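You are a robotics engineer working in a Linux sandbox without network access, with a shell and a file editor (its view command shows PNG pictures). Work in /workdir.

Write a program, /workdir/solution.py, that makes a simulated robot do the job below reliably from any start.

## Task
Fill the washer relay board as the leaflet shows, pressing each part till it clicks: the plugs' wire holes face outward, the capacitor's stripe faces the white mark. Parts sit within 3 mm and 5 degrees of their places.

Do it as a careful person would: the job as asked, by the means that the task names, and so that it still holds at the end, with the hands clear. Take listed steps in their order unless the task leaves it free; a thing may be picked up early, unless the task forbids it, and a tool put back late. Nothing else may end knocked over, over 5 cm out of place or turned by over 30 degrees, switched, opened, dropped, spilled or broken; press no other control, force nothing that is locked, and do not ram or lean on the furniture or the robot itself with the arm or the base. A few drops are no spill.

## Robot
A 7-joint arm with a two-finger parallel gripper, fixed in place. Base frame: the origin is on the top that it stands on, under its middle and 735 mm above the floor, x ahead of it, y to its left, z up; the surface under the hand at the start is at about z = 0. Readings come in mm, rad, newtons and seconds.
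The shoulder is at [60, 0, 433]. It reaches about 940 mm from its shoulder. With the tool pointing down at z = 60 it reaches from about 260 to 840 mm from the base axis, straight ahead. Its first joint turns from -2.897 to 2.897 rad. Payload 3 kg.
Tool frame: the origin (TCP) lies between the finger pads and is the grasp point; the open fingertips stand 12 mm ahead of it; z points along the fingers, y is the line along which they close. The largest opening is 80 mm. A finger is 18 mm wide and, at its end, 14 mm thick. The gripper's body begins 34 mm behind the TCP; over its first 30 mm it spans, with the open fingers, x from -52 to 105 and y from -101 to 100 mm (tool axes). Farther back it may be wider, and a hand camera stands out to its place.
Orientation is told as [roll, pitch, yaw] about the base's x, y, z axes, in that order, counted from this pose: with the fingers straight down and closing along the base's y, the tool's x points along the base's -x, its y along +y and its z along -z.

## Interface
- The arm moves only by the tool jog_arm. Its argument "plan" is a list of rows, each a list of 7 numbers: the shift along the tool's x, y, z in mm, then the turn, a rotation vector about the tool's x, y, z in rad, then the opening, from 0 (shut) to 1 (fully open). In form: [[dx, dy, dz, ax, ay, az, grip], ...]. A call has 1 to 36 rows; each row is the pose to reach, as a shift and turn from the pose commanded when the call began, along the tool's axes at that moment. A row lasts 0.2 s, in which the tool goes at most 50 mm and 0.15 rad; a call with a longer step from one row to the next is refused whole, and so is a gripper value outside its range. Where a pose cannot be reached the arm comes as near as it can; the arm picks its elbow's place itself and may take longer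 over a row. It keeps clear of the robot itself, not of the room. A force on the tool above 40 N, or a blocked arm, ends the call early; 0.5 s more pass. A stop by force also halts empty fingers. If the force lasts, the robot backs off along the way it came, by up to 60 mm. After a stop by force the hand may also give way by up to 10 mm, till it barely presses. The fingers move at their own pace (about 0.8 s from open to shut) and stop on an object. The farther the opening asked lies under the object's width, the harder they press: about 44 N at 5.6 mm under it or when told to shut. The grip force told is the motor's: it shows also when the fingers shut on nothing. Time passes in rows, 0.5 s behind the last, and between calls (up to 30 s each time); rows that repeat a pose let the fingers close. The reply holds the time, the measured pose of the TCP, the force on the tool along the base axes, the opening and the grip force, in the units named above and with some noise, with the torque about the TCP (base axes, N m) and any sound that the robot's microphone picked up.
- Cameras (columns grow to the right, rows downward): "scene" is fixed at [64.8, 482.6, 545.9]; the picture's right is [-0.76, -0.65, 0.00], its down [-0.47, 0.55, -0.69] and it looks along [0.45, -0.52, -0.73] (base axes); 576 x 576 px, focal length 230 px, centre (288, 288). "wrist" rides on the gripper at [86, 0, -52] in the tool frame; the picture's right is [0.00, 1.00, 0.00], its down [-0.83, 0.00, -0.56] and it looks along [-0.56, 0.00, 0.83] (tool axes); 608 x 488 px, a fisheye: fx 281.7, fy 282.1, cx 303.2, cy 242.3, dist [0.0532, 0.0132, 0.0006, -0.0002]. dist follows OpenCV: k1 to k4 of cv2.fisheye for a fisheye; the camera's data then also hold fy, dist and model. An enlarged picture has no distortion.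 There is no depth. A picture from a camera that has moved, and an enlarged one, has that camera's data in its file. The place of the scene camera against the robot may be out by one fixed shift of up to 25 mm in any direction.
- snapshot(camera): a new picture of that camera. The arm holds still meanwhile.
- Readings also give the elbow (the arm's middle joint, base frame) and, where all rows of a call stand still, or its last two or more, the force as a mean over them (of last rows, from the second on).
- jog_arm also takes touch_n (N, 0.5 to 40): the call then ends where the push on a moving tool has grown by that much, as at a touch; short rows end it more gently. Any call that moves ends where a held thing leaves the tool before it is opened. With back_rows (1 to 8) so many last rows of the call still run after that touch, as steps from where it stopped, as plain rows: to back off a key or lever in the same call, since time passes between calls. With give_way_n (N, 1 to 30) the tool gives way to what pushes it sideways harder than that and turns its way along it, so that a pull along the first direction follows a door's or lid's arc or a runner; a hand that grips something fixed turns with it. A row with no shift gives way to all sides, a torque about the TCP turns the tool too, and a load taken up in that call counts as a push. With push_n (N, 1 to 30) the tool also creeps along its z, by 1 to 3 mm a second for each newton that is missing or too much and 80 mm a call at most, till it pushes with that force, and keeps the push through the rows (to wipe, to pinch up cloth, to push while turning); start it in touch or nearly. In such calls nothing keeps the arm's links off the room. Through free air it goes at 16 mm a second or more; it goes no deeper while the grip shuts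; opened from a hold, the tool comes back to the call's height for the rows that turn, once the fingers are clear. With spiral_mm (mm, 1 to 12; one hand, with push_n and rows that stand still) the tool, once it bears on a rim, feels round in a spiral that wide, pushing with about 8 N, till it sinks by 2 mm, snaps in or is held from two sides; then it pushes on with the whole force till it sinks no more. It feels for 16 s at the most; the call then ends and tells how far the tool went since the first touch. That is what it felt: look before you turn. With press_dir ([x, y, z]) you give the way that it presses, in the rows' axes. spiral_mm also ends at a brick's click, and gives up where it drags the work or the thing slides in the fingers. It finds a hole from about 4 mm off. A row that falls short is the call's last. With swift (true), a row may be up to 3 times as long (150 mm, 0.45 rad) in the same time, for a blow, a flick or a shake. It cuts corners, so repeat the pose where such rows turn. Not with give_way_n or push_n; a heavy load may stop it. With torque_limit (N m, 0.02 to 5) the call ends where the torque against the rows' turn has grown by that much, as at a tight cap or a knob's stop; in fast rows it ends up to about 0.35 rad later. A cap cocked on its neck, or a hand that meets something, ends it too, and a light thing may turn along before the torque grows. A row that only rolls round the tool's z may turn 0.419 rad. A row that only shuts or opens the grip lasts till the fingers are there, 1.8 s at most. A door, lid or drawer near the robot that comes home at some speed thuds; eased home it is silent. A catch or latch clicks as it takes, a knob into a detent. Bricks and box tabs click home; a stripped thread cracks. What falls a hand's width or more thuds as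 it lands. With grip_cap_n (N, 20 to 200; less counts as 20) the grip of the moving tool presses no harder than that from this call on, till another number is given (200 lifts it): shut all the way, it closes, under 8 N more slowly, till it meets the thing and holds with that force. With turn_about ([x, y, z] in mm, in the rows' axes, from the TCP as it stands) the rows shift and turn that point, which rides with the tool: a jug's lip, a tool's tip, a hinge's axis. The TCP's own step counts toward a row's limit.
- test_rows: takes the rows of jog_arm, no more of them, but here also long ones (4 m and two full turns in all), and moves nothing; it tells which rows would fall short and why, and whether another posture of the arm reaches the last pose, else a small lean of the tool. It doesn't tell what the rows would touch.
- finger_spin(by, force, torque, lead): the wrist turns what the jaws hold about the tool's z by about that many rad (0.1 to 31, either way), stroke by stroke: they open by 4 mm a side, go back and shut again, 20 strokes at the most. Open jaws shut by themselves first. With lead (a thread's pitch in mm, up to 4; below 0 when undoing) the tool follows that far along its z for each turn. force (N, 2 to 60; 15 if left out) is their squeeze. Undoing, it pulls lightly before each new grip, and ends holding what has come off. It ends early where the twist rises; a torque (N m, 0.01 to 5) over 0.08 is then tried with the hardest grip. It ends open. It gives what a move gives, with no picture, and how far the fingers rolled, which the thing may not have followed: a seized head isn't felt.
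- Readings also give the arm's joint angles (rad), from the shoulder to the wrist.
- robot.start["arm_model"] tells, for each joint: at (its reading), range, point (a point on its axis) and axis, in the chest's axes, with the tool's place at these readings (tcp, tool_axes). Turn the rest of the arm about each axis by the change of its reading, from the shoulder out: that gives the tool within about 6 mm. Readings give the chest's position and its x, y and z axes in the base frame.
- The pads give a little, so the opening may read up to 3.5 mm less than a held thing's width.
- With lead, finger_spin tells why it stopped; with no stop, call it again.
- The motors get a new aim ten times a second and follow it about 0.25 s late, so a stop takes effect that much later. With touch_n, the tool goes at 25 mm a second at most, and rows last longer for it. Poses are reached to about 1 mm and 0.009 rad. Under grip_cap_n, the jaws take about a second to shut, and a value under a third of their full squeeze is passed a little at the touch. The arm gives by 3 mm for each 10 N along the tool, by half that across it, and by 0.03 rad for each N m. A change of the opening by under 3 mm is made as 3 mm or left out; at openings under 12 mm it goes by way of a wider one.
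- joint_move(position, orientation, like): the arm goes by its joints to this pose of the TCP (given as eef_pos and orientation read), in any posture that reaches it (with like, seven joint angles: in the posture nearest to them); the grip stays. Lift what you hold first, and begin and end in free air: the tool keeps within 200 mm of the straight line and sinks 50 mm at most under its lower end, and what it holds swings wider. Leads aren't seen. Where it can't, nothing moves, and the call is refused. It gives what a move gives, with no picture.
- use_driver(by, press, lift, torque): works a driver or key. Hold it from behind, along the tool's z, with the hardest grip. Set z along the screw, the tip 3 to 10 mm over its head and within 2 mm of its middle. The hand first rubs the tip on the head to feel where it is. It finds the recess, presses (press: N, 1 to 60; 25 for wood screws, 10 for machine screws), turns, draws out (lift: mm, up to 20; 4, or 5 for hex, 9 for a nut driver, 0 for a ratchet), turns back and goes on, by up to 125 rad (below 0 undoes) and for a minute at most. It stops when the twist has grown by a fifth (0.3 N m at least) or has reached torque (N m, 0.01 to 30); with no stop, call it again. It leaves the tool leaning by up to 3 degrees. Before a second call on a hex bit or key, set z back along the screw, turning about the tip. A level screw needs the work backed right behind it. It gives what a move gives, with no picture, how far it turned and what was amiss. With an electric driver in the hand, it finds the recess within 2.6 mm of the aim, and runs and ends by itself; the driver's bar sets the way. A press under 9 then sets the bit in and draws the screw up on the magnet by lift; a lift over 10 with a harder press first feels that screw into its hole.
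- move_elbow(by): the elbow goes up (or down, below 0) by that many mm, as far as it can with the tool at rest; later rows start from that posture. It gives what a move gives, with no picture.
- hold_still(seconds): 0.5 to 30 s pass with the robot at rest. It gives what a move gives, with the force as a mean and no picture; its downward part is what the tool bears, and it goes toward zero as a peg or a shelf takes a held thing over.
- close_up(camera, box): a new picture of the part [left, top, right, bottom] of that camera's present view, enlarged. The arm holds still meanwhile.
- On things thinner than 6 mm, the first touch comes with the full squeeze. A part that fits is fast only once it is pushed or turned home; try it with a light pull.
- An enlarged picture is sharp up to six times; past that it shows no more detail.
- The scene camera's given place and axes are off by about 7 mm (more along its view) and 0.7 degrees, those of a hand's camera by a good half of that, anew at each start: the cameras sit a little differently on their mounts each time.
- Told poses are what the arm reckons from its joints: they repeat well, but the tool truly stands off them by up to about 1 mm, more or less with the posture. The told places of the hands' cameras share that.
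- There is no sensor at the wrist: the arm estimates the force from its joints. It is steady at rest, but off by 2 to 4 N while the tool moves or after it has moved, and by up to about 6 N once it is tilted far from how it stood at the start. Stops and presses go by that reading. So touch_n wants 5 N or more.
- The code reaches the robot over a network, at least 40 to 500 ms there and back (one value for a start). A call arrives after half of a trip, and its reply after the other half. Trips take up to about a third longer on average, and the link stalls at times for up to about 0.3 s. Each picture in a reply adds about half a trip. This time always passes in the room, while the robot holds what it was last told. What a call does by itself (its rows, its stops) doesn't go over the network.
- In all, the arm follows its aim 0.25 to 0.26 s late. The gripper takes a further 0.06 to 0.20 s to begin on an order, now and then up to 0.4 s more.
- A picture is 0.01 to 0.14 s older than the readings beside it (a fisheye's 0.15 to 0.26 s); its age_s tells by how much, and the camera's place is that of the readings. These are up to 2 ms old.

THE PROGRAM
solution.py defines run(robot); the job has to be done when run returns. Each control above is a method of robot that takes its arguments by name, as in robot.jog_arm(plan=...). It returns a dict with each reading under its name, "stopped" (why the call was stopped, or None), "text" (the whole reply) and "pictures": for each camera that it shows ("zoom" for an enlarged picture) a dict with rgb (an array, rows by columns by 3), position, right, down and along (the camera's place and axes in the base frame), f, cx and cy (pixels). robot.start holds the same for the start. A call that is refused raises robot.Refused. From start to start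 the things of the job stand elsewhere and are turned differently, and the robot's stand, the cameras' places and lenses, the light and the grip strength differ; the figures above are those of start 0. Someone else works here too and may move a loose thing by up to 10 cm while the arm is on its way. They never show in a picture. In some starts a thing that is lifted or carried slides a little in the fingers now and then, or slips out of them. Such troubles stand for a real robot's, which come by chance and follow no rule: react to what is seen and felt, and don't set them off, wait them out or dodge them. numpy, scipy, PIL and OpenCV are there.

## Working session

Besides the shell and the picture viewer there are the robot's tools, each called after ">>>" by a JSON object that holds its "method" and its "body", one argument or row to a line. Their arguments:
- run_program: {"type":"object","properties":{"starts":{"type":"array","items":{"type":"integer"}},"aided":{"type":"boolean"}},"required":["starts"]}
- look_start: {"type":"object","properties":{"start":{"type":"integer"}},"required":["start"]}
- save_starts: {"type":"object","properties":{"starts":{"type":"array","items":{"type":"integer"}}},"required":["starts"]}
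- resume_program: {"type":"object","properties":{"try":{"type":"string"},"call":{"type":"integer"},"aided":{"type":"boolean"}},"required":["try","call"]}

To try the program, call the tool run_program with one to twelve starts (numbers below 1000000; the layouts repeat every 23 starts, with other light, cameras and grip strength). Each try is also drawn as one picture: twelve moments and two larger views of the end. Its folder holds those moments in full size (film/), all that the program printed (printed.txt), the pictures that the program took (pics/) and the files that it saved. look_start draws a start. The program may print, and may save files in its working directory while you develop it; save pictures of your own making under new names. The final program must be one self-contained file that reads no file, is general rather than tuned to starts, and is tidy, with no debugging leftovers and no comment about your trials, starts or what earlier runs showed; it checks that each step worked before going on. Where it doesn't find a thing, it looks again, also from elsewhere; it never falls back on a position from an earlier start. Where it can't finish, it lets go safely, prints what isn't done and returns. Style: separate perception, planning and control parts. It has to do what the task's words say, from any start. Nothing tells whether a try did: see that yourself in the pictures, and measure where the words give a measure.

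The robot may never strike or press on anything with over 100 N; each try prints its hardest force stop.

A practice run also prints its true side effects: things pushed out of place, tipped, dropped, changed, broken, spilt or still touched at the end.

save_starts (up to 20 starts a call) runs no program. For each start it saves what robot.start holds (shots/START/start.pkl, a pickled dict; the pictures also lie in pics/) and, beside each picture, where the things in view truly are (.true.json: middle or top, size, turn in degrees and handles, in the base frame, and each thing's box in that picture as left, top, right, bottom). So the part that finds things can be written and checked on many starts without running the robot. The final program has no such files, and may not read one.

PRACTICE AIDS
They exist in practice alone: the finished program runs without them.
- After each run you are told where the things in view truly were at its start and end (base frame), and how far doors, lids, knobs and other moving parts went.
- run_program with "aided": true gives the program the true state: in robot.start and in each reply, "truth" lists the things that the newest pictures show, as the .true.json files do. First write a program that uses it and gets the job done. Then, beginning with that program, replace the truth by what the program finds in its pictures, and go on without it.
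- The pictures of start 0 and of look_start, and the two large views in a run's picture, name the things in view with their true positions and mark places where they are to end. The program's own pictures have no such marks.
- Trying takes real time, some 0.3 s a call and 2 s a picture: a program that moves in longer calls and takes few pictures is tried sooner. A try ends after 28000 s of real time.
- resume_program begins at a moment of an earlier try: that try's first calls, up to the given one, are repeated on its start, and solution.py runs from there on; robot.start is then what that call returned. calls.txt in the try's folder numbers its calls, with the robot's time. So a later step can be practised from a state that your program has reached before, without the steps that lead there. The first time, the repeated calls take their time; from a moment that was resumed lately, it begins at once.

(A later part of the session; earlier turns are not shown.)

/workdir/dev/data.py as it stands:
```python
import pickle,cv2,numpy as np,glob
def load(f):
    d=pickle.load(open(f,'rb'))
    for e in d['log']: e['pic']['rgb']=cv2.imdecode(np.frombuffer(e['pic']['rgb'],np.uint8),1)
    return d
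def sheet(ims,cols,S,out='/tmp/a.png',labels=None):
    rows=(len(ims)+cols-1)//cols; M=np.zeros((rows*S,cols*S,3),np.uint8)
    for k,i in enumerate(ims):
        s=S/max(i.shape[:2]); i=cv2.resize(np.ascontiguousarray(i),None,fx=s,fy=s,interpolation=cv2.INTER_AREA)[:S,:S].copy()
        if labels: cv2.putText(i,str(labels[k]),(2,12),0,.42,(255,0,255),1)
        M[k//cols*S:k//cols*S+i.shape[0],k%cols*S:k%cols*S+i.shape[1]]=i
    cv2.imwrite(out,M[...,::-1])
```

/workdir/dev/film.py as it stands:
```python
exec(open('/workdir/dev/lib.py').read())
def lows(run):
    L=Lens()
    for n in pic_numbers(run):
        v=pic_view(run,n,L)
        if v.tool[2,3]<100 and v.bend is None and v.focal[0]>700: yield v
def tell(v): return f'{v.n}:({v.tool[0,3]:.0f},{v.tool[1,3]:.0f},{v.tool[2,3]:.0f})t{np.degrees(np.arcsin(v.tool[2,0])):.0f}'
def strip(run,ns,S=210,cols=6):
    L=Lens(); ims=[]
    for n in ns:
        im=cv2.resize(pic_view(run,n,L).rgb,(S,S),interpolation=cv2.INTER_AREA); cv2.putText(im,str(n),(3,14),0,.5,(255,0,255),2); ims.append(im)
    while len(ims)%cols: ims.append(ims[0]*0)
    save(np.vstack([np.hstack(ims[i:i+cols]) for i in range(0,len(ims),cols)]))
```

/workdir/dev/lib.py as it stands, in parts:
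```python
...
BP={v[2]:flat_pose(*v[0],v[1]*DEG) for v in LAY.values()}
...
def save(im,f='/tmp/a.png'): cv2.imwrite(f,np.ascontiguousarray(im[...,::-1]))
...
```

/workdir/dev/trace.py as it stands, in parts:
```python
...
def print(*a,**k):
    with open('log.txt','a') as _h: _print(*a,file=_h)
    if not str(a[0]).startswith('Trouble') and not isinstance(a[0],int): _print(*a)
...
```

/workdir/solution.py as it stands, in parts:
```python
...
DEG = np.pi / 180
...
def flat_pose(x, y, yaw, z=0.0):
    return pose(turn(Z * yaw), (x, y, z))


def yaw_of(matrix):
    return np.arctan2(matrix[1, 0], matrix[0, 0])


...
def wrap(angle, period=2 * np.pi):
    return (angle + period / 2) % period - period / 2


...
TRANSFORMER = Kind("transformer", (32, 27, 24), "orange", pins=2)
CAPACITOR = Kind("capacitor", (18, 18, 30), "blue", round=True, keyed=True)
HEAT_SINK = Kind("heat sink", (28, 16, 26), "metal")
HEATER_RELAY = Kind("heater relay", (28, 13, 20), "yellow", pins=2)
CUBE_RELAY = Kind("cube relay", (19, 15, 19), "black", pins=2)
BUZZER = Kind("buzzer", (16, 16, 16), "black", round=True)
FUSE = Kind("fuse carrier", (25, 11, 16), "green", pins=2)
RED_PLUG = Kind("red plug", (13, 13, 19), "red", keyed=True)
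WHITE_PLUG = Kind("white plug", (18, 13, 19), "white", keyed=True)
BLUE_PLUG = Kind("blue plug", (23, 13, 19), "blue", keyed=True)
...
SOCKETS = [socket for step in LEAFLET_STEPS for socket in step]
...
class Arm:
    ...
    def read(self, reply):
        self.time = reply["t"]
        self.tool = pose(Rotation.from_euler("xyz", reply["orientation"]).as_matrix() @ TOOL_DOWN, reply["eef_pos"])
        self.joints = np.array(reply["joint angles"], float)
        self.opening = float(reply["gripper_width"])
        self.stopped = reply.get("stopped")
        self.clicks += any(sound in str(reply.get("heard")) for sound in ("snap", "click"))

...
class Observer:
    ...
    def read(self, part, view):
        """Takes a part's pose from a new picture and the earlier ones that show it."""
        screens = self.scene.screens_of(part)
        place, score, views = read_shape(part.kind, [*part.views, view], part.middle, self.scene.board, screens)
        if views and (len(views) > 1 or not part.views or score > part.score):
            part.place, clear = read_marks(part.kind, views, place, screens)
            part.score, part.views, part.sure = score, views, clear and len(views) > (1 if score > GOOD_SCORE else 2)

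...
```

>>> {"method": "run_program", "body": {
  "starts": [323,324,325,326,327,328,329,330,331,332,333,334]
}}

```text
start 323: the program ran to its end; ended at 1817 s after 1066 calls; force stops 0; side effects: none; picture: runs/027_start323/film.png
truly, at the start (base frame, mm): small transformer middle [44.0, 330.0, 22.0], turned 128.0 degrees; can capacitor middle [313.0, 40.0, 18.0], turned 131.0 degrees; heat sink middle [-75.0, 330.0, 12.0], turned -156.0 degrees; heater relay middle [418.0, -146.0, 16.0], turned -81.0 degrees; cube relay middle [117.0, 251.0, 20.0], turned 135.0 degrees; cube relay middle [71.0, 297.0, 20.0], turned 135.0 degrees; cube relay middle [369.0, -75.0, 17.0], turned 39.0 degrees; round buzzer middle [110.0, 346.0, 8.0], turned 123.0 degrees; fuse carrier middle [474.0, -78.0, 15.0], turned 16.0 degrees; red terminal plug middle [410.0, -97.0, 16.0], turned 21.0 degrees; white terminal plug middle [-29.0, 375.0, 7.0], turned -132.0 degrees; blue terminal plug middle [311.0, -55.0, 16.0], turned -76.0 degrees; relay board leaflet middle [660.0, 113.0, 133.0], turned -55.0 degrees; yellow towel middle [562.0, -197.0, 24.0], its own corners [[516.0, -125.0, 3.0], [619.0, -148.0, 5.0], [692.0, -280.0, 13.0], [534.0, -134.0, 40.0]], 24% lying open; washer relay board middle [209.0, 117.0, 22.0], turned -45.0 degrees; insulating tape middle [806.0, -311.0, 235.0], turned 45.0 degrees
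truly, at the end (base frame, mm): small transformer middle [192.0, 193.0, 35.0], turned 133.0 degrees; can capacitor middle [226.0, 159.0, 37.0], turned -47.0 degrees; heat sink middle [256.0, 126.0, 35.0], turned 133.0 degrees; heater relay middle [289.0, 90.0, 33.0], turned -47.0 degrees; cube relay middle [166.0, 165.0, 33.0], turned 132.0 degrees; cube relay middle [196.0, 132.0, 33.0], turned -47.0 degrees; cube relay middle [227.0, 99.0, 33.0], turned 132.0 degrees; round buzzer middle [259.0, 64.0, 30.0], turned 18.0 degrees; fuse carrier middle [134.0, 141.0, 31.0], turned -47.0 degrees; red terminal plug middle [165.0, 107.0, 32.0], turned -48.0 degrees; white terminal plug middle [195.0, 75.0, 32.0], turned -47.0 degrees; blue terminal plug middle [228.0, 39.0, 32.0], turned -47.0 degrees; washer relay board middle [212.0, 118.0, 22.0], turned -47.0 degrees; relay fixture plate middle [211.0, 118.0, 13.0], turned -47.0 degrees
Trouble: the heat sink isn't as it was.
The board is filled.

start 324: the program ran to its end; ended at 1649 s after 1114 calls; force stops 0; side effects: none; picture: runs/027_start324/film.png
truly, at the start (base frame, mm): small transformer middle [493.0, 164.0, 22.0], turned -131.0 degrees; can capacitor middle [220.0, -134.0, 18.0], turned -40.0 degrees; heat sink middle [547.0, 184.0, 17.0], turned -40.0 degrees; heater relay middle [50.0, -255.0, 16.0], turned 141.0 degrees; cube relay middle [507.0, 70.0, 17.0], turned -46.0 degrees; cube relay middle [515.0, 205.0, 17.0], turned -161.0 degrees; cube relay middle [159.0, -229.0, 17.0], turned 2.0 degrees; round buzzer middle [384.0, 104.0, 17.0], turned 45.0 degrees; fuse carrier middle [111.0, -156.0, 15.0], turned 163.0 degrees; red terminal plug middle [102.0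, -262.0, 16.0], turned 71.0 degrees; white terminal plug middle [488.0, 230.0, 16.0], turned 22.0 degrees; blue terminal plug middle [166.0, -145.0, 16.0], turned 10.0 degrees; washer relay board middle [293.0, -32.0, 22.0], turned -135.0 degrees; relay fixture plate middle [293.0, -32.0, 13.0], turned -135.0 degrees
truly, at the end (base frame, mm): small transformer middle [371.0, -10.0, 35.0], turned -133.0 degrees; can capacitor middle [339.0, -46.0, 37.0], turned -133.0 degrees; heat sink middle [309.0, -78.0, 35.0], turned -134.0 degrees; heater relay middle [275.0, -113.0, 33.0], turned -133.0 degrees; cube relay middle [280.0, -50.0, 33.0], turned -134.0 degrees; cube relay middle [342.0, 15.0, 33.0], turned 46.0 degrees; cube relay middle [311.0, -18.0, 33.0], turned -134.0 degrees; round buzzer middle [247.0, -85.0, 30.0], turned -83.0 degrees; fuse carrier middle [316.0, 45.0, 31.0], turned -134.0 degrees; red terminal plug middle [284.0, 12.0, 32.0], turned -134.0 degrees; white terminal plug middle [254.0, -20.0, 32.0], turned -133.0 degrees; blue terminal plug middle [220.0, -55.0, 32.0], turned -133.0 degrees; washer relay board middle [298.0, -34.0, 22.0], turned -134.0 degrees; relay fixture plate middle [297.0, -34.0, 13.0], turned -134.0 degrees; relay board leaflet middle [292.0, -445.0, 133.0], turned -118.0 degrees
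The board is filled.

start 325: the program ran to its end; ended at 2150 s after 1309 calls; force stops 0; side effects: none; picture: runs/027_start325/film.png
truly, at the start (base frame, mm): small transformer middle [7.0, 348.0, 14.0], turned -146.0 degrees; can capacitor middle [381.0, 22.0, 18.0], turned -170.0 degrees; heat sink middle [30.0, 273.0, 17.0], turned 59.0 degrees; heater relay middle [462.0, -191.0, 11.0], turned 44.0 degrees; cube relay middle [130.0, 321.0, 13.0], turned 165.0 degrees; cube relay middle [106.0, 262.0, 20.0], turned 135.0 degrees; cube relay middle [479.0, -52.0, 17.0], turned -51.0 degrees; round buzzer middle [113.0, 360.0, 8.0], turned 144.0 degrees; fuse carrier middle [420.0, -86.0, 15.0], turned 86.0 degrees; red terminal plug middle [426.0, -146.0, 19.0], turned -135.0 degrees; white terminal plug middle [-56.0, 275.0, 7.0], turned 174.0 degrees; blue terminal plug middle [349.0, -40.0, 16.0], turned 108.0 degrees; yellow towel middle [598.0, -232.0, 24.0], its own corners [[551.0, -160.0, 3.0], [655.0, -184.0, 5.0], [727.0, -315.0, 13.0], [569.0, -170.0, 40.0]], 24% lying open; insulating tape middle [841.0, -347.0, 235.0], turned 45.0 degrees
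truly, at the end (base frame, mm): small transformer middle [226.0, 151.0, 35.0], turned 139.0 degrees; can capacitor middle [263.0, 121.0, 37.0], turned -41.0 degrees; heat sink middle [296.0, 91.0, 35.0], turned -41.0 degrees; heater relay middle [333.0, 59.0, 33.0], turned 139.0 degrees; cube relay middle [236.0, 91.0, 33.0], turned -41.0 degrees; cube relay middle [202.0, 121.0, 33.0], turned 139.0 degrees; cube relay middle [270.0, 61.0, 33.0], turned -41.0 degrees; round buzzer middle [306.0, 30.0, 30.0], turned 33.0 degrees; fuse carrier middle [173.0, 93.0, 31.0], turned 139.0 degrees; red terminal plug middle [207.0, 63.0, 32.0], turned -41.0 degrees; white terminal plug middle [241.0, 34.0, 32.0], turned -41.0 degrees; blue terminal plug middle [277.0, 2.0, 32.0], turned -41.0 degrees; washer relay board middle [253.0, 79.0, 22.0], turned -41.0 degrees; relay fixture plate middle [253.0, 79.0, 13.0], turned -41.0 degrees; relay board leaflet middle [662.0, 58.0, 133.0], turned -41.0 degrees
Trouble: the transformer isn't as it was.
Trouble: the place for the transformer isn't free.
Trouble: the arm didn't get there (the held thing left the tool; the commanded pose is now the measured one).
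Trouble: the arm didn't get there (the held thing left the tool; the commanded pose is now the measured one).
Trouble: the arm didn't get there (the held thing left the tool; the commanded pose is now the measured one).
The board is filled.

start 326: the program ran to its end; ended at 1824 s after 1012 calls; force stops 0; side effects: none; picture: runs/027_start326/film.png
truly, at the start (base frame, mm): small transformer middle [260.0, 173.0, 22.0], turned -90.0 degrees; can capacitor middle [372.0, -453.0, 9.0], turned -47.0 degrees; heat sink middle [164.0, 233.0, 14.0], turned 24.0 degrees; heater relay middle [98.0, -509.0, 7.0], turned 21.0 degrees; cube relay middle [269.0, 110.0, 17.0], turned -118.0 degrees; cube relay middle [252.0, 241.0, 8.0], turned -126.0 degrees; cube relay middle [260.0, -340.0, 20.0], turned 90.0 degrees; round buzzer middle [198.0, 45.0, 17.0], turned 90.0 degrees; fuse carrier middle [208.0, -330.0, 15.0], turned -48.0 degrees; red terminal plug middle [193.0, -428.0, 16.0], turned -176.0 degrees; white terminal plug middle [213.0, 205.0, 16.0], turned 180.0 degrees; blue terminal plug middle [307.0, -334.0, 16.0], turned 77.0 degrees; relay board leaflet middle [547.0, -345.0, 133.0], turned -86.0 degrees; washer relay board middle [230.0, -115.0, 22.0], turned -90.0 degrees; relay fixture plate middle [230.0, -115.0, 13.0], turned -90.0 degrees; yellow towel middle [259.0, -587.0, 24.0], its own corners [[277.0, -503.0, 3.0], [333.0, -593.0, 5.0], [291.0, -737.0, 13.0], [282.0, -522.0, 40.0]], 24% lying open
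truly, at the end (base frame, mm): small transformer middle [266.0, -47.0, 35.0], turned -90.0 degrees; can capacitor middle [268.0, -95.0, 37.0], turned -90.0 degrees; heat sink middle [268.0, -139.0, 35.0], turned -90.0 degrees; heater relay middle [268.0, -188.0, 33.0], turned 90.0 degrees; cube relay middle [228.0, -139.0, 33.0], turned -90.0 degrees; cube relay middle [228.0, -94.0, 33.0], turned 90.0 degrees; cube relay middle [228.0, -49.0, 33.0], turned 90.0 degrees; round buzzer middle [228.0, -187.0, 30.0], turned 34.0 degrees; fuse carrier middle [188.0, -45.0, 31.0], turned -90.0 degrees; red terminal plug middle [188.0, -91.0, 32.0], turned -90.0 degrees; white terminal plug middle [188.0, -135.0, 32.0], turned -90.0 degrees; blue terminal plug middle [188.0, -184.0, 32.0], turned -90.0 degrees; washer relay board middle [230.0, -115.0, 22.0], turned -90.0 degrees; relay fixture plate middle [230.0, -115.0, 13.0], turned -90.0 degrees; relay board leaflet middle [547.0, -345.0, 133.0], turned -86.0 degrees
The board is filled.

start 327: the program ran to its end; ended at 1666 s after 1080 calls; force stops 0; side effects: none; picture: runs/027_start327/film.png
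truly, at the start (base frame, mm): small transformer middle [213.0, 174.0, 22.0], turned 176.0 degrees; can capacitor middle [249.0, -300.0, 18.0], turned -13.0 degrees; heat sink middle [198.0, 110.0, 22.0], turned 0.0 degrees; heater relay middle [170.0, -400.0, 16.0], turned -131.0 degrees; cube relay middle [298.0, 137.0, 17.0], turned 129.0 degrees; cube relay middle [254.0, 138.0, 17.0], turned 107.0 degrees; cube relay middle [280.0, -374.0, 17.0], turned -2.0 degrees; round buzzer middle [198.0, 45.0, 17.0], turned 90.0 degrees; fuse carrier middle [222.0, -367.0, 15.0], turned -25.0 degrees; red terminal plug middle [263.0, -446.0, 16.0], turned 88.0 degrees; white terminal plug middle [191.0, 238.0, 7.0], turned 101.0 degrees; blue terminal plug middle [268.0, -243.0, 16.0], turned 170.0 degrees; relay board leaflet middle [493.0, -479.0, 133.0], turned -97.0 degrees; yellow towel middle [259.0, -587.0, 24.0], its own corners [[277.0, -503.0, 3.0], [333.0, -593.0, 5.0], [291.0, -737.0, 13.0], [282.0, -522.0, 40.0]], 24% lying open; washer relay board middle [230.0, -115.0, 22.0], turned -90.0 degrees; relay fixture plate middle [230.0, -115.0, 13.0], turned -90.0 degrees
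truly, at the end (base frame, mm): small transformer middle [266.0, -47.0, 35.0], turned 90.0 degrees; can capacitor middle [268.0, -95.0, 37.0], turned -90.0 degrees; heat sink middle [268.0, -139.0, 35.0], turned -90.0 degrees; heater relay middle [268.0, -188.0, 33.0], turned -90.0 degrees; cube relay middle [228.0, -139.0, 33.0], turned -90.0 degrees; cube relay middle [228.0, -94.0, 33.0], turned -91.0 degrees; cube relay middle [228.0, -49.0, 33.0], turned -91.0 degrees; round buzzer middle [228.0, -187.0, 30.0], turned -34.0 degrees; fuse carrier middle [188.0, -45.0, 31.0], turned -90.0 degrees; red terminal plug middle [188.0, -91.0, 32.0], turned -90.0 degrees; white terminal plug middle [188.0, -135.0, 32.0], turned -90.0 degrees; blue terminal plug middle [188.0, -184.0, 32.0], turned -90.0 degrees; washer relay board middle [230.0, -115.0, 22.0], turned -90.0 degrees; relay fixture plate middle [230.0, -115.0, 13.0], turned -90.0 degrees; relay board leaflet middle [493.0, -479.0, 133.0], turned -97.0 degrees
Trouble: the arm didn't get there (the held thing left the tool; the commanded pose is now the measured one).
The board is filled.

start 328: the program ran to its end; ended at 1465 s after 953 calls; force stops 0; side effects: none; picture: runs/027_start328/film.png
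truly, at the start (base frame, mm): small transformer middle [26.0, 342.0, 22.0], turned -45.0 degrees; can capacitor middle [460.0, -9.0, 15.0], turned 44.0 degrees; heat sink middle [27.0, 253.0, 22.0], turned 45.0 degrees; heater relay middle [427.0, -96.0, 16.0], turned -164.0 degrees; cube relay middle [117.0, 251.0, 20.0], turned 135.0 degrees; cube relay middle [71.0, 297.0, 20.0], turned 135.0 degrees; cube relay middle [459.0, -57.0, 17.0], turned 118.0 degrees; round buzzer middle [75.0, 376.0, 8.0], turned 154.0 degrees; fuse carrier middle [373.0, -74.0, 15.0], turned 13.0 degrees; red terminal plug middle [403.0, -225.0, 7.0], turned 26.0 degrees; white terminal plug middle [-107.0, 309.0, 7.0], turned -62.0 degrees; blue terminal plug middle [351.0, 65.0, 16.0], turned 172.0 degrees; relay board leaflet middle [632.0, 85.0, 133.0], turned -61.0 degrees
truly, at the end (base frame, mm): small transformer middle [193.0, 196.0, 35.0], turned -48.0 degrees; can capacitor middle [227.0, 162.0, 37.0], turned -48.0 degrees; heat sink middle [256.0, 130.0, 35.0], turned -47.0 degrees; heater relay middle [289.0, 93.0, 33.0], turned -48.0 degrees; cube relay middle [166.0, 169.0, 33.0], turned 132.0 degrees; cube relay middle [196.0, 136.0, 33.0], turned 132.0 degrees; cube relay middle [227.0, 103.0, 33.0], turned 132.0 degrees; round buzzer middle [259.0, 67.0, 30.0], turned -31.0 degrees; fuse carrier middle [134.0, 145.0, 31.0], turned -47.0 degrees; red terminal plug middle [165.0, 111.0, 32.0], turned -48.0 degrees; white terminal plug middle [195.0, 78.0, 32.0], turned -47.0 degrees; blue terminal plug middle [228.0, 42.0, 32.0], turned -48.0 degrees; washer relay board middle [212.0, 122.0, 22.0], turned -47.0 degrees; relay fixture plate middle [212.0,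 121.0, 13.0], turned -48.0 degrees; relay board leaflet middle [632.0, 85.0, 133.0], turned -61.0 degrees
Trouble: the arm didn't get there (the held thing left the tool; the commanded pose is now the measured one).
Trouble: the arm didn't get there (the held thing left the tool; the commanded pose is now the measured one).
The board is filled.

start 329: the program ran to its end; ended at 1576 s after 989 calls; force stops 0; side effects: none; picture: runs/027_start329/film.png
truly, at the start (base frame, mm): small transformer middle [260.0, 173.0, 22.0], turned -90.0 degrees; can capacitor middle [278.0, -284.0, 18.0], turned 16.0 degrees; heat sink middle [198.0, 110.0, 22.0], turned 0.0 degrees; heater relay middle [260.0, -405.0, 20.0], turned 0.0 degrees; cube relay middle [324.0, 118.0, 12.0], turned -46.0 degrees; cube relay middle [260.0, 110.0, 20.0], turned 90.0 degrees; cube relay middle [210.0, -371.0, 17.0], turned 175.0 degrees; round buzzer middle [300.0, 167.0, 17.0], turned 90.0 degrees; fuse carrier middle [304.0, -396.0, 15.0], turned -122.0 degrees; red terminal plug middle [221.0, -436.0, 16.0], turned -122.0 degrees; white terminal plug middle [193.0, 214.0, 16.0], turned -34.0 degrees; blue terminal plug middle [167.0, -294.0, 16.0], turned 134.0 degrees; relay board leaflet middle [503.0, -399.0, 133.0], turned -86.0 degrees; washer relay board middle [230.0, -115.0, 22.0], turned -90.0 degrees; relay fixture plate middle [230.0, -115.0, 13.0], turned -90.0 degrees; yellow towel middle [259.0, -587.0, 24.0], its own corners [[277.0, -503.0, 3.0], [333.0, -593.0, 5.0], [291.0, -737.0, 13.0], [282.0, -522.0, 40.0]], 24% lying open
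truly, at the end (base frame, mm): small transformer middle [266.0, -47.0, 35.0], turned -90.0 degrees; can capacitor middle [268.0, -95.0, 37.0], turned -89.0 degrees; heat sink middle [268.0, -139.0, 35.0], turned -90.0 degrees; heater relay middle [268.0, -188.0, 33.0], turned -89.0 degrees; cube relay middle [228.0, -139.0, 33.0], turned -90.0 degrees; cube relay middle [228.0, -49.0, 33.0], turned 91.0 degrees; cube relay middle [228.0, -94.0, 33.0], turned -90.0 degrees; round buzzer middle [228.0, -187.0, 30.0], turned -30.0 degrees; fuse carrier middle [188.0, -45.0, 31.0], turned -90.0 degrees; red terminal plug middle [188.0, -91.0, 32.0], turned -90.0 degrees; white terminal plug middle [188.0, -135.0, 32.0], turned -90.0 degrees; blue terminal plug middle [188.0, -184.0, 32.0], turned -90.0 degrees; washer relay board middle [230.0, -115.0, 22.0], turned -90.0 degrees; relay fixture plate middle [230.0, -115.0, 13.0], turned -90.0 degrees; relay board leaflet middle [503.0, -399.0, 133.0], turned -86.0 degrees
Trouble: the arm didn't get there (the held thing left the tool; the commanded pose is now the measured one).
Trouble: the arm didn't get there (the held thing left the tool; the commanded pose is now the measured one).
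The board is filled.

start 330: the program ran to its end; ended at 1586 s after 1023 calls; force stops 0; side effects: none; picture: runs/027_start330/film.png
truly, at the start (base frame, mm): small transformer middle [257.0, 216.0, 22.0], turned 87.0 degrees; can capacitor middle [153.0, -304.0, 18.0], turned -73.0 degrees; heat sink middle [239.0, 173.0, 17.0], turned 91.0 degrees; heater relay middle [260.0, -455.0, 14.0], turned -90.0 degrees; cube relay middle [286.0, 99.0, 17.0], turned 90.0 degrees; cube relay middle [212.0, 231.0, 12.0], turned -132.0 degrees; cube relay middle [247.0, -337.0, 17.0], turned 7.0 degrees; round buzzer middle [335.0, 151.0, 8.0], turned -85.0 degrees; fuse carrier middle [230.0, -390.0, 15.0], turned -26.0 degrees; red terminal plug middle [206.0, -444.0, 16.0], turned -28.0 degrees; white terminal plug middle [198.0, 170.0, 19.0], turned -90.0 degrees; blue terminal plug middle [159.0, -266.0, 16.0], turned -169.0 degrees; yellow towel middle [259.0, -587.0, 24.0], its own corners [[277.0, -503.0, 3.0], [333.0, -593.0, 5.0], [291.0, -737.0, 13.0], [282.0, -522.0, 40.0]], 24% lying open; washer relay board middle [230.0, -115.0, 22.0], turned -90.0 degrees; relay fixture plate middle [230.0, -115.0, 13.0], turned -90.0 degrees
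truly, at the end (base frame, mm): small transformer middle [266.0, -47.0, 35.0], turned -90.0 degrees; can capacitor middle [268.0, -95.0, 37.0], turned -90.0 degrees; heat sink middle [268.0, -139.0, 35.0], turned 90.0 degrees; heater relay middle [268.0, -188.0, 33.0], turned 90.0 degrees; cube relay middle [228.0, -139.0, 33.0], turned -90.0 degrees; cube relay middle [228.0, -49.0, 33.0], turned -90.0 degrees; cube relay middle [228.0, -94.0, 33.0], turned -90.0 degrees; round buzzer middle [228.0, -187.0, 30.0], turned 163.0 degrees; fuse carrier middle [188.0, -45.0, 31.0], turned -90.0 degrees; red terminal plug middle [188.0, -91.0, 32.0], turned -90.0 degrees; white terminal plug middle [188.0, -135.0, 32.0], turned -90.0 degrees; blue terminal plug middle [188.0, -184.0, 32.0], turned -90.0 degrees; washer relay board middle [230.0, -115.0, 22.0], turned -90.0 degrees; relay fixture plate middle [230.0, -115.0, 13.0], turned -90.0 degrees; relay board leaflet middle [548.0, -352.0, 133.0], turned -94.0 degrees
Trouble: the arm didn't get there (the held thing left the tool; the commanded pose is now the measured one).
The board is filled.

start 331: the program ran to its end; ended at 1494 s after 855 calls; force stops 0; side effects: none; picture: runs/027_start331/film.png
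truly, at the start (base frame, mm): small transformer middle [250.0, 219.0, 22.0], turned -161.0 degrees; can capacitor middle [198.0, -303.0, 18.0], turned -72.0 degrees; heat sink middle [177.0, 235.0, 12.0], turned -11.0 degrees; heater relay middle [260.0, -405.0, 20.0], turned 0.0 degrees; cube relay middle [260.0, 45.0, 20.0], turned 90.0 degrees; cube relay middle [230.0, 164.0, 17.0], turned 163.0 degrees; cube relay middle [303.0, -385.0, 17.0], turned 12.0 degrees; round buzzer middle [299.0, 115.0, 17.0], turned 4.0 degrees; fuse carrier middle [179.0, -357.0, 15.0], turned 128.0 degrees; red terminal plug middle [209.0, -414.0, 16.0], turned -3.0 degrees; blue terminal plug middle [132.0, -295.0, 10.0], turned 66.0 degrees; relay board leaflet middle [481.0, -420.0, 133.0], turned -85.0 degrees; washer relay board middle [230.0, -115.0, 22.0], turned -90.0 degrees; relay fixture plate middle [230.0, -115.0, 13.0], turned -90.0 degrees; yellow towel middle [259.0, -587.0, 24.0], its own corners [[277.0, -503.0, 3.0], [333.0, -593.0, 5.0], [291.0, -737.0, 13.0], [282.0, -522.0, 40.0]], 24% lying open
truly, at the end (base frame, mm): small transformer middle [266.0, -47.0, 35.0], turned 90.0 degrees; can capacitor middle [268.0, -95.0, 37.0], turned -89.0 degrees; heat sink middle [268.0, -139.0, 35.0], turned 90.0 degrees; heater relay middle [268.0, -188.0, 33.0], turned -90.0 degrees; cube relay middle [228.0, -49.0, 33.0], turned 90.0 degrees; cube relay middle [228.0, -94.0, 33.0], turned -90.0 degrees; cube relay middle [228.0, -139.0, 33.0], turned -90.0 degrees; round buzzer middle [228.0, -187.0, 30.0], turned -52.0 degrees; fuse carrier middle [188.0, -45.0, 31.0], turned -90.0 degrees; red terminal plug middle [188.0, -91.0, 32.0], turned -90.0 degrees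; white terminal plug middle [188.0, -135.0, 32.0], turned -90.0 degrees; blue terminal plug middle [188.0, -184.0, 32.0], turned -90.0 degrees; washer relay board middle [230.0, -115.0, 22.0], turned -90.0 degrees; relay fixture plate middle [230.0, -115.0, 13.0], turned -90.0 degrees; relay board leaflet middle [481.0, -420.0, 133.0], turned -85.0 degrees
The board is filled.

start 332: the program ran to its end; ended at 1394 s after 935 calls; force stops 0; side effects: none; picture: runs/027_start332/film.png
truly, at the start (base frame, mm): small transformer middle [260.0, 73.0, 22.0], turned -90.0 degrees; can capacitor middle [330.0, -565.0, 9.0], turned -33.0 degrees; heat sink middle [188.0, 99.0, 17.0], turned 92.0 degrees; heater relay middle [221.0, -518.0, 16.0], turned -45.0 degrees; cube relay middle [260.0, -55.0, 20.0], turned 90.0 degrees; cube relay middle [260.0, 10.0, 20.0], turned 90.0 degrees; cube relay middle [181.0, -472.0, 17.0], turned -115.0 degrees; round buzzer middle [198.0, -55.0, 17.0], turned 90.0 degrees; fuse carrier middle [198.0, -440.0, 18.0], turned 0.0 degrees; red terminal plug middle [181.0, -539.0, 16.0], turned -58.0 degrees; white terminal plug middle [222.0, 88.0, 16.0], turned -10.0 degrees; blue terminal plug middle [170.0, -399.0, 16.0], turned 123.0 degrees; washer relay board middle [230.0, -215.0, 22.0], turned -90.0 degrees; relay fixture plate middle [230.0, -215.0, 13.0], turned -90.0 degrees; relay board leaflet middle [516.0, -533.0, 133.0], turned -107.0 degrees
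truly, at the end (base frame, mm): small transformer middle [266.0, -147.0, 35.0], turned -90.0 degrees; can capacitor middle [268.0, -195.0, 37.0], turned -89.0 degrees; heat sink middle [268.0, -239.0, 35.0], turned 90.0 degrees; heater relay middle [268.0, -288.0, 33.0], turned -90.0 degrees; cube relay middle [228.0, -149.0, 33.0], turned 90.0 degrees; cube relay middle [228.0, -194.0, 33.0], turned 90.0 degrees; cube relay middle [228.0, -239.0, 33.0], turned -90.0 degrees; round buzzer middle [228.0, -287.0, 30.0], turned 152.0 degrees; fuse carrier middle [188.0, -145.0, 31.0], turned 90.0 degrees; red terminal plug middle [188.0, -191.0, 32.0], turned -90.0 degrees; white terminal plug middle [188.0, -235.0, 32.0], turned -90.0 degrees; blue terminal plug middle [188.0, -284.0, 32.0], turned -90.0 degrees; washer relay board middle [230.0, -215.0, 22.0], turned -90.0 degrees; relay fixture plate middle [230.0, -215.0, 13.0], turned -90.0 degrees; relay board leaflet middle [516.0, -533.0, 133.0], turned -107.0 degrees
Trouble: the heat sink didn't come up.
Trouble: the arm didn't get there (the held thing left the tool; the commanded pose is now the measured one).
The board is filled.

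start 333: the program ran to its end; ended at 1421 s after 924 calls; force stops 0; side effects: none; picture: runs/027_start333/film.png
truly, at the start (base frame, mm): small transformer middle [260.0, 173.0, 22.0], turned -90.0 degrees; can capacitor middle [275.0, -249.0, 18.0], turned 28.0 degrees; heat sink middle [198.0, 110.0, 22.0], turned 0.0 degrees; heater relay middle [61.0, -470.0, 7.0], turned -11.0 degrees; cube relay middle [303.0, 104.0, 17.0], turned -149.0 degrees; cube relay middle [260.0, 110.0, 20.0], turned 90.0 degrees; cube relay middle [254.0, -363.0, 17.0], turned -67.0 degrees; round buzzer middle [198.0, 45.0, 17.0], turned 90.0 degrees; fuse carrier middle [297.0, -344.0, 15.0], turned -178.0 degrees; red terminal plug middle [181.0, -466.0, 7.0], turned 26.0 degrees; white terminal plug middle [212.0, 180.0, 16.0], turned 26.0 degrees; blue terminal plug middle [177.0, -287.0, 16.0], turned 136.0 degrees; washer relay board middle [230.0, -115.0, 22.0], turned -90.0 degrees; relay fixture plate middle [230.0, -115.0, 13.0], turned -90.0 degrees; relay board leaflet middle [530.0, -390.0, 133.0], turned -85.0 degrees
truly, at the end (base frame, mm): small transformer middle [266.0, -47.0, 35.0], turned -90.0 degrees; can capacitor middle [268.0, -95.0, 37.0], turned -90.0 degrees; heat sink middle [268.0, -139.0, 35.0], turned -90.0 degrees; heater relay middle [268.0, -188.0, 33.0], turned 90.0 degrees; cube relay middle [228.0, -139.0, 33.0], turned 90.0 degrees; cube relay middle [228.0, -49.0, 33.0], turned 90.0 degrees; cube relay middle [228.0, -94.0, 33.0], turned -90.0 degrees; round buzzer middle [228.0, -187.0, 30.0], turned -1.0 degrees; fuse carrier middle [188.0, -45.0, 31.0], turned -90.0 degrees; red terminal plug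 middle [188.0, -91.0, 32.0], turned -90.0 degrees; white terminal plug middle [188.0, -135.0, 32.0], turned -90.0 degrees; blue terminal plug middle [188.0, -184.0, 32.0], turned -90.0 degrees; washer relay board middle [230.0, -115.0, 22.0], turned -90.0 degrees; relay fixture plate middle [230.0, -115.0, 13.0], turned -90.0 degrees; relay board leaflet middle [530.0, -390.0, 133.0], turned -85.0 degrees
The board is filled.

start 334: the program ran to its end; ended at 1583 s after 993 calls; force stops 0; side effects: none; picture: runs/027_start334/film.png
truly, at the start (base frame, mm): small transformer middle [234.0, 263.0, 22.0], turned -77.0 degrees; can capacitor middle [163.0, -172.0, 18.0], turned 23.0 degrees; heat sink middle [240.0, 326.0, 15.0], turned -67.0 degrees; heater relay middle [189.0, -308.0, 16.0], turned 56.0 degrees; cube relay middle [333.0, 204.0, 10.0], turned -143.0 degrees; cube relay middle [260.0, 210.0, 20.0], turned 90.0 degrees; cube relay middle [171.0, -234.0, 17.0], turned 140.0 degrees; fuse carrier middle [217.0, -232.0, 15.0], turned 101.0 degrees; red terminal plug middle [197.0, -361.0, 7.0], turned -78.0 degrees; blue terminal plug middle [308.0, -289.0, 16.0], turned 41.0 degrees; yellow towel middle [259.0, -487.0, 24.0], its own corners [[277.0, -403.0, 3.0], [333.0, -493.0, 5.0], [291.0, -637.0, 13.0], [282.0, -422.0, 40.0]], 24% lying open; insulating tape middle [350.0, -740.0, 235.0], turned 0.0 degrees; relay board leaflet middle [535.0, -255.0, 133.0], turned -103.0 degrees; insulating tape middle [350.0, -820.0, 235.0], turned 0.0 degrees
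truly, at the end (base frame, mm): small transformer middle [266.0, 53.0, 35.0], turned -90.0 degrees; can capacitor middle [268.0, 5.0, 37.0], turned -91.0 degrees; heat sink middle [268.0, -39.0, 35.0], turned 90.0 degrees; heater relay middle [268.0, -88.0, 33.0], turned 90.0 degrees; cube relay middle [228.0, -39.0, 33.0], turned 90.0 degrees; cube relay middle [228.0, 51.0, 33.0], turned 90.0 degrees; cube relay middle [228.0, 6.0, 33.0], turned 90.0 degrees; round buzzer middle [228.0, -87.0, 30.0], turned 96.0 degrees; fuse carrier middle [188.0, 55.0, 31.0], turned -90.0 degrees; red terminal plug middle [188.0, 9.0, 32.0], turned -90.0 degrees; white terminal plug middle [188.0, -35.0, 32.0], turned -90.0 degrees; blue terminal plug middle [188.0, -84.0, 32.0], turned -90.0 degrees; washer relay board middle [230.0, -15.0, 22.0], turned -90.0 degrees; relay fixture plate middle [230.0, -15.0, 13.0], turned -90.0 degrees; relay board leaflet middle [535.0, -255.0, 133.0], turned -103.0 degrees
The board is filled.
```

```bash
cd /workdir && md5sum solution.py solution_027.py.txt && ls runs/027_start325 runs/027_start325/film && cat > dev/t_final.py <<'E'
exec(open('/workdir/dev/lib.py').read())
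# order: T1 C1 HS K4 cube cube cube BZ F1 J1 J2 J3, board ; then the board at the start
R={
323:([(192,193,35,133),(226,159,37,-47),(256,126,35,133),(289,90,33,-47),(166,165,33,132),(196,132,33,-47),(227,99,33,132),(259,64,30,18),(134,141,31,-47),(165,107,32,-48),(195,75,32,-47),(228,39,32,-47)],(212,118,-47)),
324:([(371,-10,35,-133),(339,-46,37,-133),(309,-78,35,-134),(275,-113,33,-133),(280,-50,33,-134),(342,15,33,46),(311,-18,33,-134),(247,-85,30,-83),(316,45,31,-134),(284,12,32,-134),(254,-20,32,-133),(220,-55,32,-133)],(298,-34,-134)),
325:([(226,151,35,139),(263,121,37,-41),(296,91,35,-41),(333,59,33,139),(236,91,33,-41),(202,121,33,139),(270,61,33,-41),(306,30,30,33),(173,93,31,139),(207,63,32,-41),(241,34,32,-41),(277,2,32,-41)],(253,79,-41)),
326:([(266,-47,35,-90),(268,-95,37,-90),(268,-139,35,-90),(268,-188,33,90),(228,-139,33,-90),(228,-94,33,90),(228,-49,33,90),(228,-187,30,34),(188,-45,31,-90),(188,-91,32,-90),(188,-135,32,-90),(188,-184,32,-90)],(230,-115,-90)),
327:([(266,-47,35,90),(268,-95,37,-90),(268,-139,35,-90),(268,-188,33,-90),(228,-139,33,-90),(228,-94,33,-91),(228,-49,33,-91),(228,-187,30,-34),(188,-45,31,-90),(188,-91,32,-90),(188,-135,32,-90),(188,-184,32,-90)],(230,-115,-90)),
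328:([(193,196,35,-48),(227,162,37,-48),(256,130,35,-47),(289,93,33,-48),(166,169,33,132),(196,136,33,132),(227,103,33,132),(259,67,30,-31),(134,145,31,-47),(165,111,32,-48),(195,78,32,-47),(228,42,32,-48)],(212,122,-47)),
329:([(266,-47,35,-90),(268,-95,37,-89),(268,-139,35,-90),(268,-188,33,-89),(228,-139,33,-90),(228,-49,33,91),(228,-94,33,-90),(228,-187,30,-30),(188,-45,31,-90),(188,-91,32,-90),(188,-135,32,-90),(188,-184,32,-90)],(230,-115,-90)),
330:([(266,-47,35,-90),(268,-95,37,-90),(268,-139,35,90),(268,-188,33,90),(228,-139,33,-90),(228,-49,33,-90),(228,-94,33,-90),(228,-187,30,163),(188,-45,31,-90),(188,-91,32,-90),(188,-135,32,-90),(188,-184,32,-90)],(230,-115,-90)),
331:([(266,-47,35,90),(268,-95,37,-89),(268,-139,35,90),(268,-188,33,-90),(228,-49,33,90),(228,-94,33,-90),(228,-139,33,-90),(228,-187,30,-52),(188,-45,31,-90),(188,-91,32,-90),(188,-135,32,-90),(188,-184,32,-90)],(230,-115,-90)),
332:([(266,-147,35,-90),(268,-195,37,-89),(268,-239,35,90),(268,-288,33,-90),(228,-149,33,90),(228,-194,33,90),(228,-239,33,-90),(228,-287,30,152),(188,-145,31,90),(188,-191,32,-90),(188,-235,32,-90),(188,-284,32,-90)],(230,-215,-90)),
333:([(266,-47,35,-90),(268,-95,37,-90),(268,-139,35,-90),(268,-188,33,90),(228,-139,33,90),(228,-49,33,90),(228,-94,33,-90),(228,-187,30,-1),(188,-45,31,-90),(188,-91,32,-90),(188,-135,32,-90),(188,-184,32,-90)],(230,-115,-90)),
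334:([(266,53,35,-90),(268,5,37,-91),(268,-39,35,90),(268,-88,33,90),(228,-39,33,90),(228,51,33,90),(228,6,33,90),(228,-87,30,96),(188,55,31,-90),(188,9,32,-90),(188,-35,32,-90),(188,-84,32,-90)],(230,-15,-90)),
}
K=[TRANSFORMER,CAPACITOR,HEAT_SINK,HEATER_RELAY,CUBE_RELAY,CUBE_RELAY,CUBE_RELAY,BUZZER,FUSE,RED_PLUG,WHITE_PLUG,BLUE_PLUG]
for s,(P,b) in R.items():
    B=flat_pose(b[0],b[1],b[2]*DEG); D=[];A=[];used=set()
    for k,p in zip(K,P):
        d,so=min(((np.linalg.norm((B@x.seat)[:3,3]-p[:3]),x) for x in SOCKETS if x.kind is k),key=lambda t:t[0]); used.add(so.name)
        a=(p[3]-b[2])*DEG; a=0 if k is BUZZER else abs(wrap(a)) if k.keyed else abs(wrap(a,np.pi)); D.append(d);A.append(a/DEG)
    H=BP[s%23]
    print(s,'sockets',len(used),f'worst {max(D):.1f} mm {max(A):.0f} deg | board off its start {np.linalg.norm((B-H)[:2,3]):.0f} mm {abs(wrap(yaw_of(B)-yaw_of(H)))/DEG:.0f} deg')
E
python3 dev/t_final.py; grep -c "held thing left" runs/027_start*/printed.txt
```

```text
bfff96fadcb16d8c0546327f0306a525  solution.py
bfff96fadcb16d8c0546327f0306a525  solution_027.py.txt
runs/027_start325:
calls.txt
film
film.png
pics
printed.txt
solution.py

runs/027_start325/film:
00_0s.png
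01_39s.png
02_121s.png
03_228s.png
04_318s.png
05_503s.png
06_788s.png
07_1079s.png
08_1328s.png
09_1553s.png
10_1913s.png
11_2150s.png
323 sockets 12 worst 1.3 mm 1 deg | board off its start 3 mm 2 deg
324 sockets 12 worst 1.2 mm 1 deg | board off its start 5 mm 1 deg
325 sockets 12 worst 1.3 mm 0 deg | board off its start 9 mm 4 deg
326 sockets 12 worst 1.0 mm 0 deg | board off its start 0 mm 0 deg
327 sockets 12 worst 1.0 mm 1 deg | board off its start 0 mm 0 deg
328 sockets 12 worst 1.9 mm 1 deg | board off its start 6 mm 2 deg
329 sockets 12 worst 1.0 mm 1 deg | board off its start 0 mm 0 deg
330 sockets 12 worst 1.0 mm 0 deg | board off its start 0 mm 0 deg
331 sockets 12 worst 1.0 mm 1 deg | board off its start 0 mm 0 deg
332 sockets 12 worst 1.0 mm 1 deg | board off its start 0 mm 0 deg
333 sockets 12 worst 1.0 mm 0 deg | board off its start 0 mm 0 deg
334 sockets 12 worst 1.0 mm 1 deg | board off its start 0 mm 0 deg
runs/027_start323/printed.txt:0
runs/027_start324/printed.txt:0
runs/027_start325/printed.txt:3
runs/027_start326/printed.txt:0
runs/027_start327/printed.txt:1
runs/027_start328/printed.txt:2
runs/027_start329/printed.txt:2
runs/027_start330/printed.txt:1
runs/027_start331/printed.txt:0
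runs/027_start332/printed.txt:1
runs/027_start333/printed.txt:0
runs/027_start334/printed.txt:0
```

View /workdir/runs/027_start325/film.png

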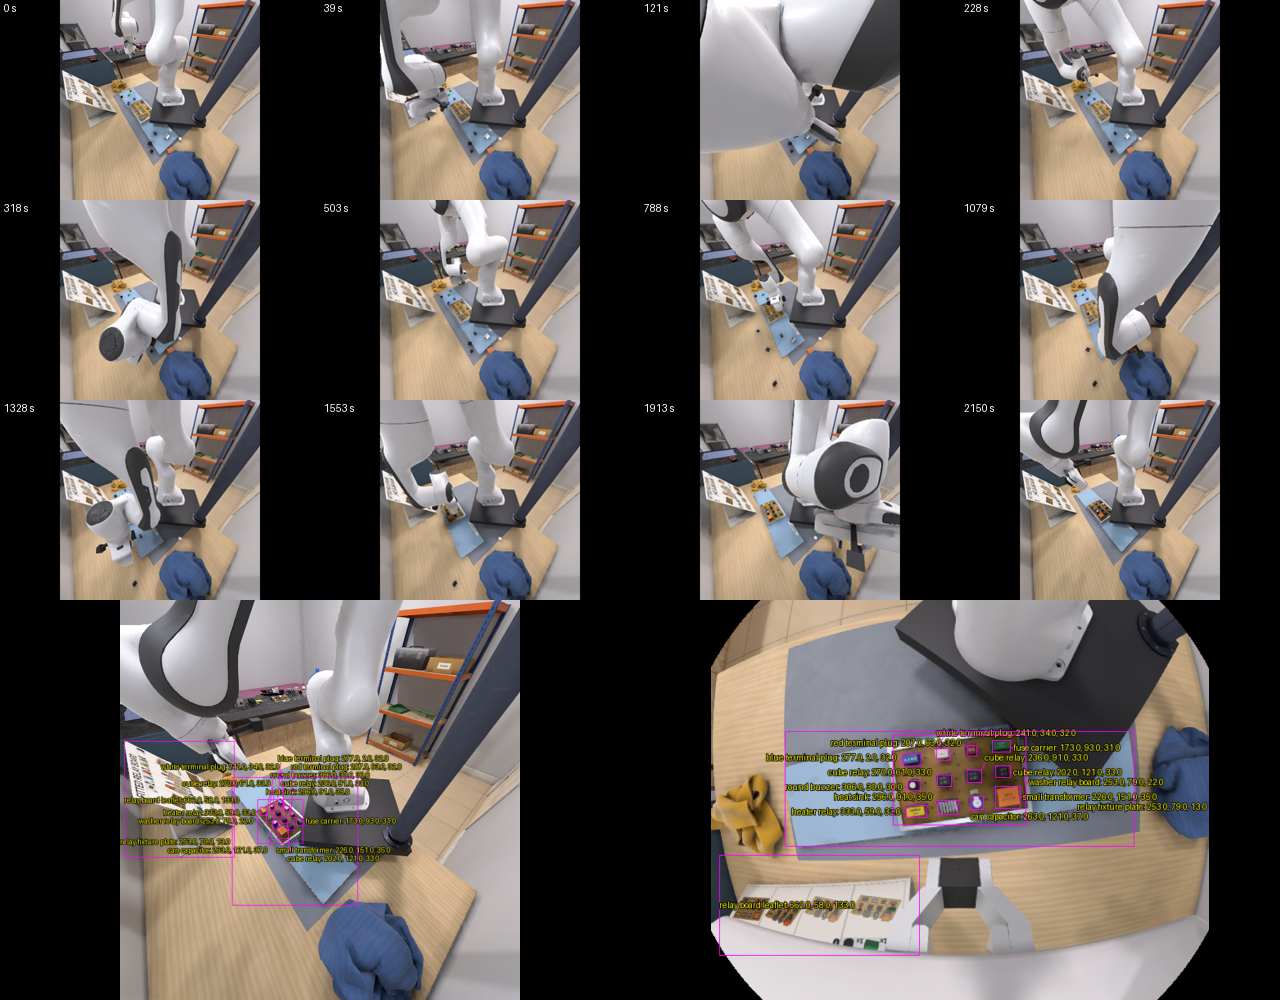

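```bash
cd /workdir && export OMP_NUM_THREADS=1 && head -5 runs/027_start332/calls.txt | cut -c1-200; grep -n -i "left\|stop" runs/027_start332/calls.txt | head -5 | cut -c1-220; cat dev/t_drops2.py | head -30; python3 - <<'E'
exec(open('/workdir/dev/film.py').read())
for r in ('027_start332','027_start325'):
    print(r,' '.join(tell(v) for v in lows(r))[:1500])
ims=[]
for r in ('027_start326','027_start328'):
    v=list(lows(r))[-1]; print(r,tell(v),v.rgb.shape); ims.append(cv2.resize(v.rgb,(620,620)))
save(np.hstack(ims),'/tmp/end.png')
E
```

```text
1 2.8 s jog_arm
2 4.8 s joint_move
3 5.9 s hold_still
4 6.0 s snapshot
5 8.7 s close_up
import glob,json,os,sys,numpy as np
from PIL import Image
def pics(run):
    out=[]
    for f in glob.glob(f'/workdir/runs/{run}/pics/*zoom.json'):
        j=json.load(open(f)); W,H=Image.open(f[:-5]+'.png').size
        ray=np.array(j['along'])+(W/2-j['cx'])/j['f']*np.array(j['right'])+(H/2-j['cy'])/j['f']*np.array(j['down'])
        out.append((int(os.path.basename(f).split('_')[0]),np.array(j['position']),ray/np.linalg.norm(ray),j['f'],np.array(j['along'])))
    return sorted(out,key=lambda p:p[0])
def at(p,z): return (p[1]-p[2]*(p[1][2]-z)/p[2][2])[:2]
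for run in sys.argv[1:]:
    P=pics(run)
    for i,p in enumerate(P):
        if p[0]>205 and p[1][2]>300 and p[3]<560 and p[0]-P[i-1][0]>1 and 500<P[i-1][3]<760:
            nxt=[q for q in P[i+1:] if q[1][2]<150 and q[3]>700][:1]
            if nxt: print(run[-3:],p[0],'scan',at(p,0).round(),'taken at',nxt[0][0],at(nxt[0],12).round(),'dist',round(np.linalg.norm(at(nxt[0],12)-at(p,0))))
027_start332 88:(197,-545,96)t28 96:(205,-524,96)t28 106:(189,-458,97)t28 113:(206,-426,99)t28 122:(157,-389,96)t28 130:(318,-555,88)t28 194:(330,-565,44)t-0 210:(21,-441,65)t0 219:(33,-451,89)t28 230:(25,-436,47)t-30 243:(17,-446,68)t47 251:(10,-457,95)t28 262:(18,-445,56)t-0 277:(268,-196,78)t0 294:(259,73,61)t0 309:(410,-21,71)t-0 317:(397,-30,94)t28 328:(409,-19,52)t-0 338:(266,-148,82)t-0 352:(220,-519,50)t-30 364:(32,-444,59)t47 373:(39,-442,92)t28 383:(23,-442,48)t-0 397:(268,-288,78)t0 416:(189,98,54)t-30 464:(191,100,53)t46 477:(404,-12,62)t-31 487:(400,-32,93)t28 496:(407,-17,52)t-0 509:(268,-240,78)t0 524:(260,-56,56)t-0 533:(228,-151,78)t-0 545:(260,10,56)t0 557:(228,-195,78)t0 572:(181,-473,50)t0 582:(21,-441,60)t0 590:(13,-455,87)t28 597:(8,-461,100)t-15 600:(-2,-433,99)t-15 604:(17,-439,44)t-30 615:(29,-446,61)t47 623:(39,-442,91)t28 634:(24,-444,47)t-0 648:(228,-240,78)t-0 661:(198,-441,56)t22 676:(188,-147,80)t22 691:(211,-55,53)t-14 703:(445,-137,58)t-14 712:(437,-156,88)t28 723:(439,-140,42)t0 736:(229,-288,78)t0 751:(174,-397,51)t46 764:(41,-416,60)t-31 775:(61,-422,89)t28 783:(48,-411,45)t0 793:(188,-284,78)t-0 808:(223,88,47)t-0 818:(379,9,58)t-0 826:(367,19,86)t28 829:(367,-11,99)t-15 833:(379,6,42)t-30 843:(387,18,59)t47 852:(394,22,89)t28 863:(382,12,45)t-0 894:(440,-43,89)t28 904:(428,-54,45)t0 918:(188,-236,78)t-0 933:(179,-541,51)t-30 944:(211,-464,68)t47 953:(218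,-463,98)t28 966:(203,-468,54)t0 979:(189,-192,78)t0
027_start325 91:(459,-175,91)t28 100:(423,-130,98)t28 109:(404,-92,95)t28 119:(345,-24,95)t28 127:(372,36,98)t28 138:(463,-57,96)t28 162:(126,337,91)t28 173:(124,349,87)t28 195:(2,331,94)t28 204:(-56,290,87)t28 220:(461,-191,46)t0 230:(359,-290,57)t0 241:(380,18,55)t46 257:(362,269,64)t-31 267:(129,320,51)t0 277:(253,367,65)t-0 288:(112,360,42)t0 298:(169,494,65)t0 307:(153,500,88)t28 314:(269,371,88)t28 320:(273,358,100)t-15 323:(263,386,99)t-15 326:(345,270,95)t28 339:(359,-271,86)t28 343:(342,-278,99)t-15 360:(-50,288,87)t28 366:(-53,297,99)t-15 530:(374,276,95)t28 540:(361,266,56)t-0 549:(334,136,78)t-0 565:(6,348,56)t28 574:(19,338,94)t28 589:(6,348,56)t28 604:(381,325,68)t28 623:(388,305,93)t28 636:(390,321,55)t-26 647:(397,305,62)t47 655:(380,305,94)t28 666:(399,304,51)t-0 676:(302,172,78)t-0 692:(360,-293,42)t-30 711:(257,-308,86)t28 714:(230,-323,98)t-15 719:(253,-324,42)t-30 731:(307,-315,59)t47 740:(315,-312,92)t28 750:(299,-313,47)t-0 764:(395,66,78)t0 778:(120,305,51)t0 808:(367,339,88)t28 811:(377,284,94)t-25 815:(372,317,45)t-30 826:(395,310,64)t47 834:(391,320,93)t28 842:(400,306,52)t-0 854:(364,103,82)t0 867:(197,288,56)t-0 877:(276,147,78)t-0 895:(252,367,44)t-30 906:(246,375,58)t47 914:(243,383,91)t28 922:(250,370,47)t-0 934:(305,113,78)t-0 950:(541,-55,52)t-30 963:(347,-178,58)t47 971:(356,-177,91)t28 980:(341,-183,47)t0 994:(334,78,78)t0 1012:(485,-85,49)t-30 1024:(326,-189,59)t47 1032:(320,-191,90)t28 1042:(336,-185,45)t12 1057:(242,124,80)t12 1071:(169,497,45)t-26 1
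027_start326 1061:(189,-90,81)t-30 (608, 608, 3)
027_start328 982:(234,175,78)t0 (608, 608, 3)
```

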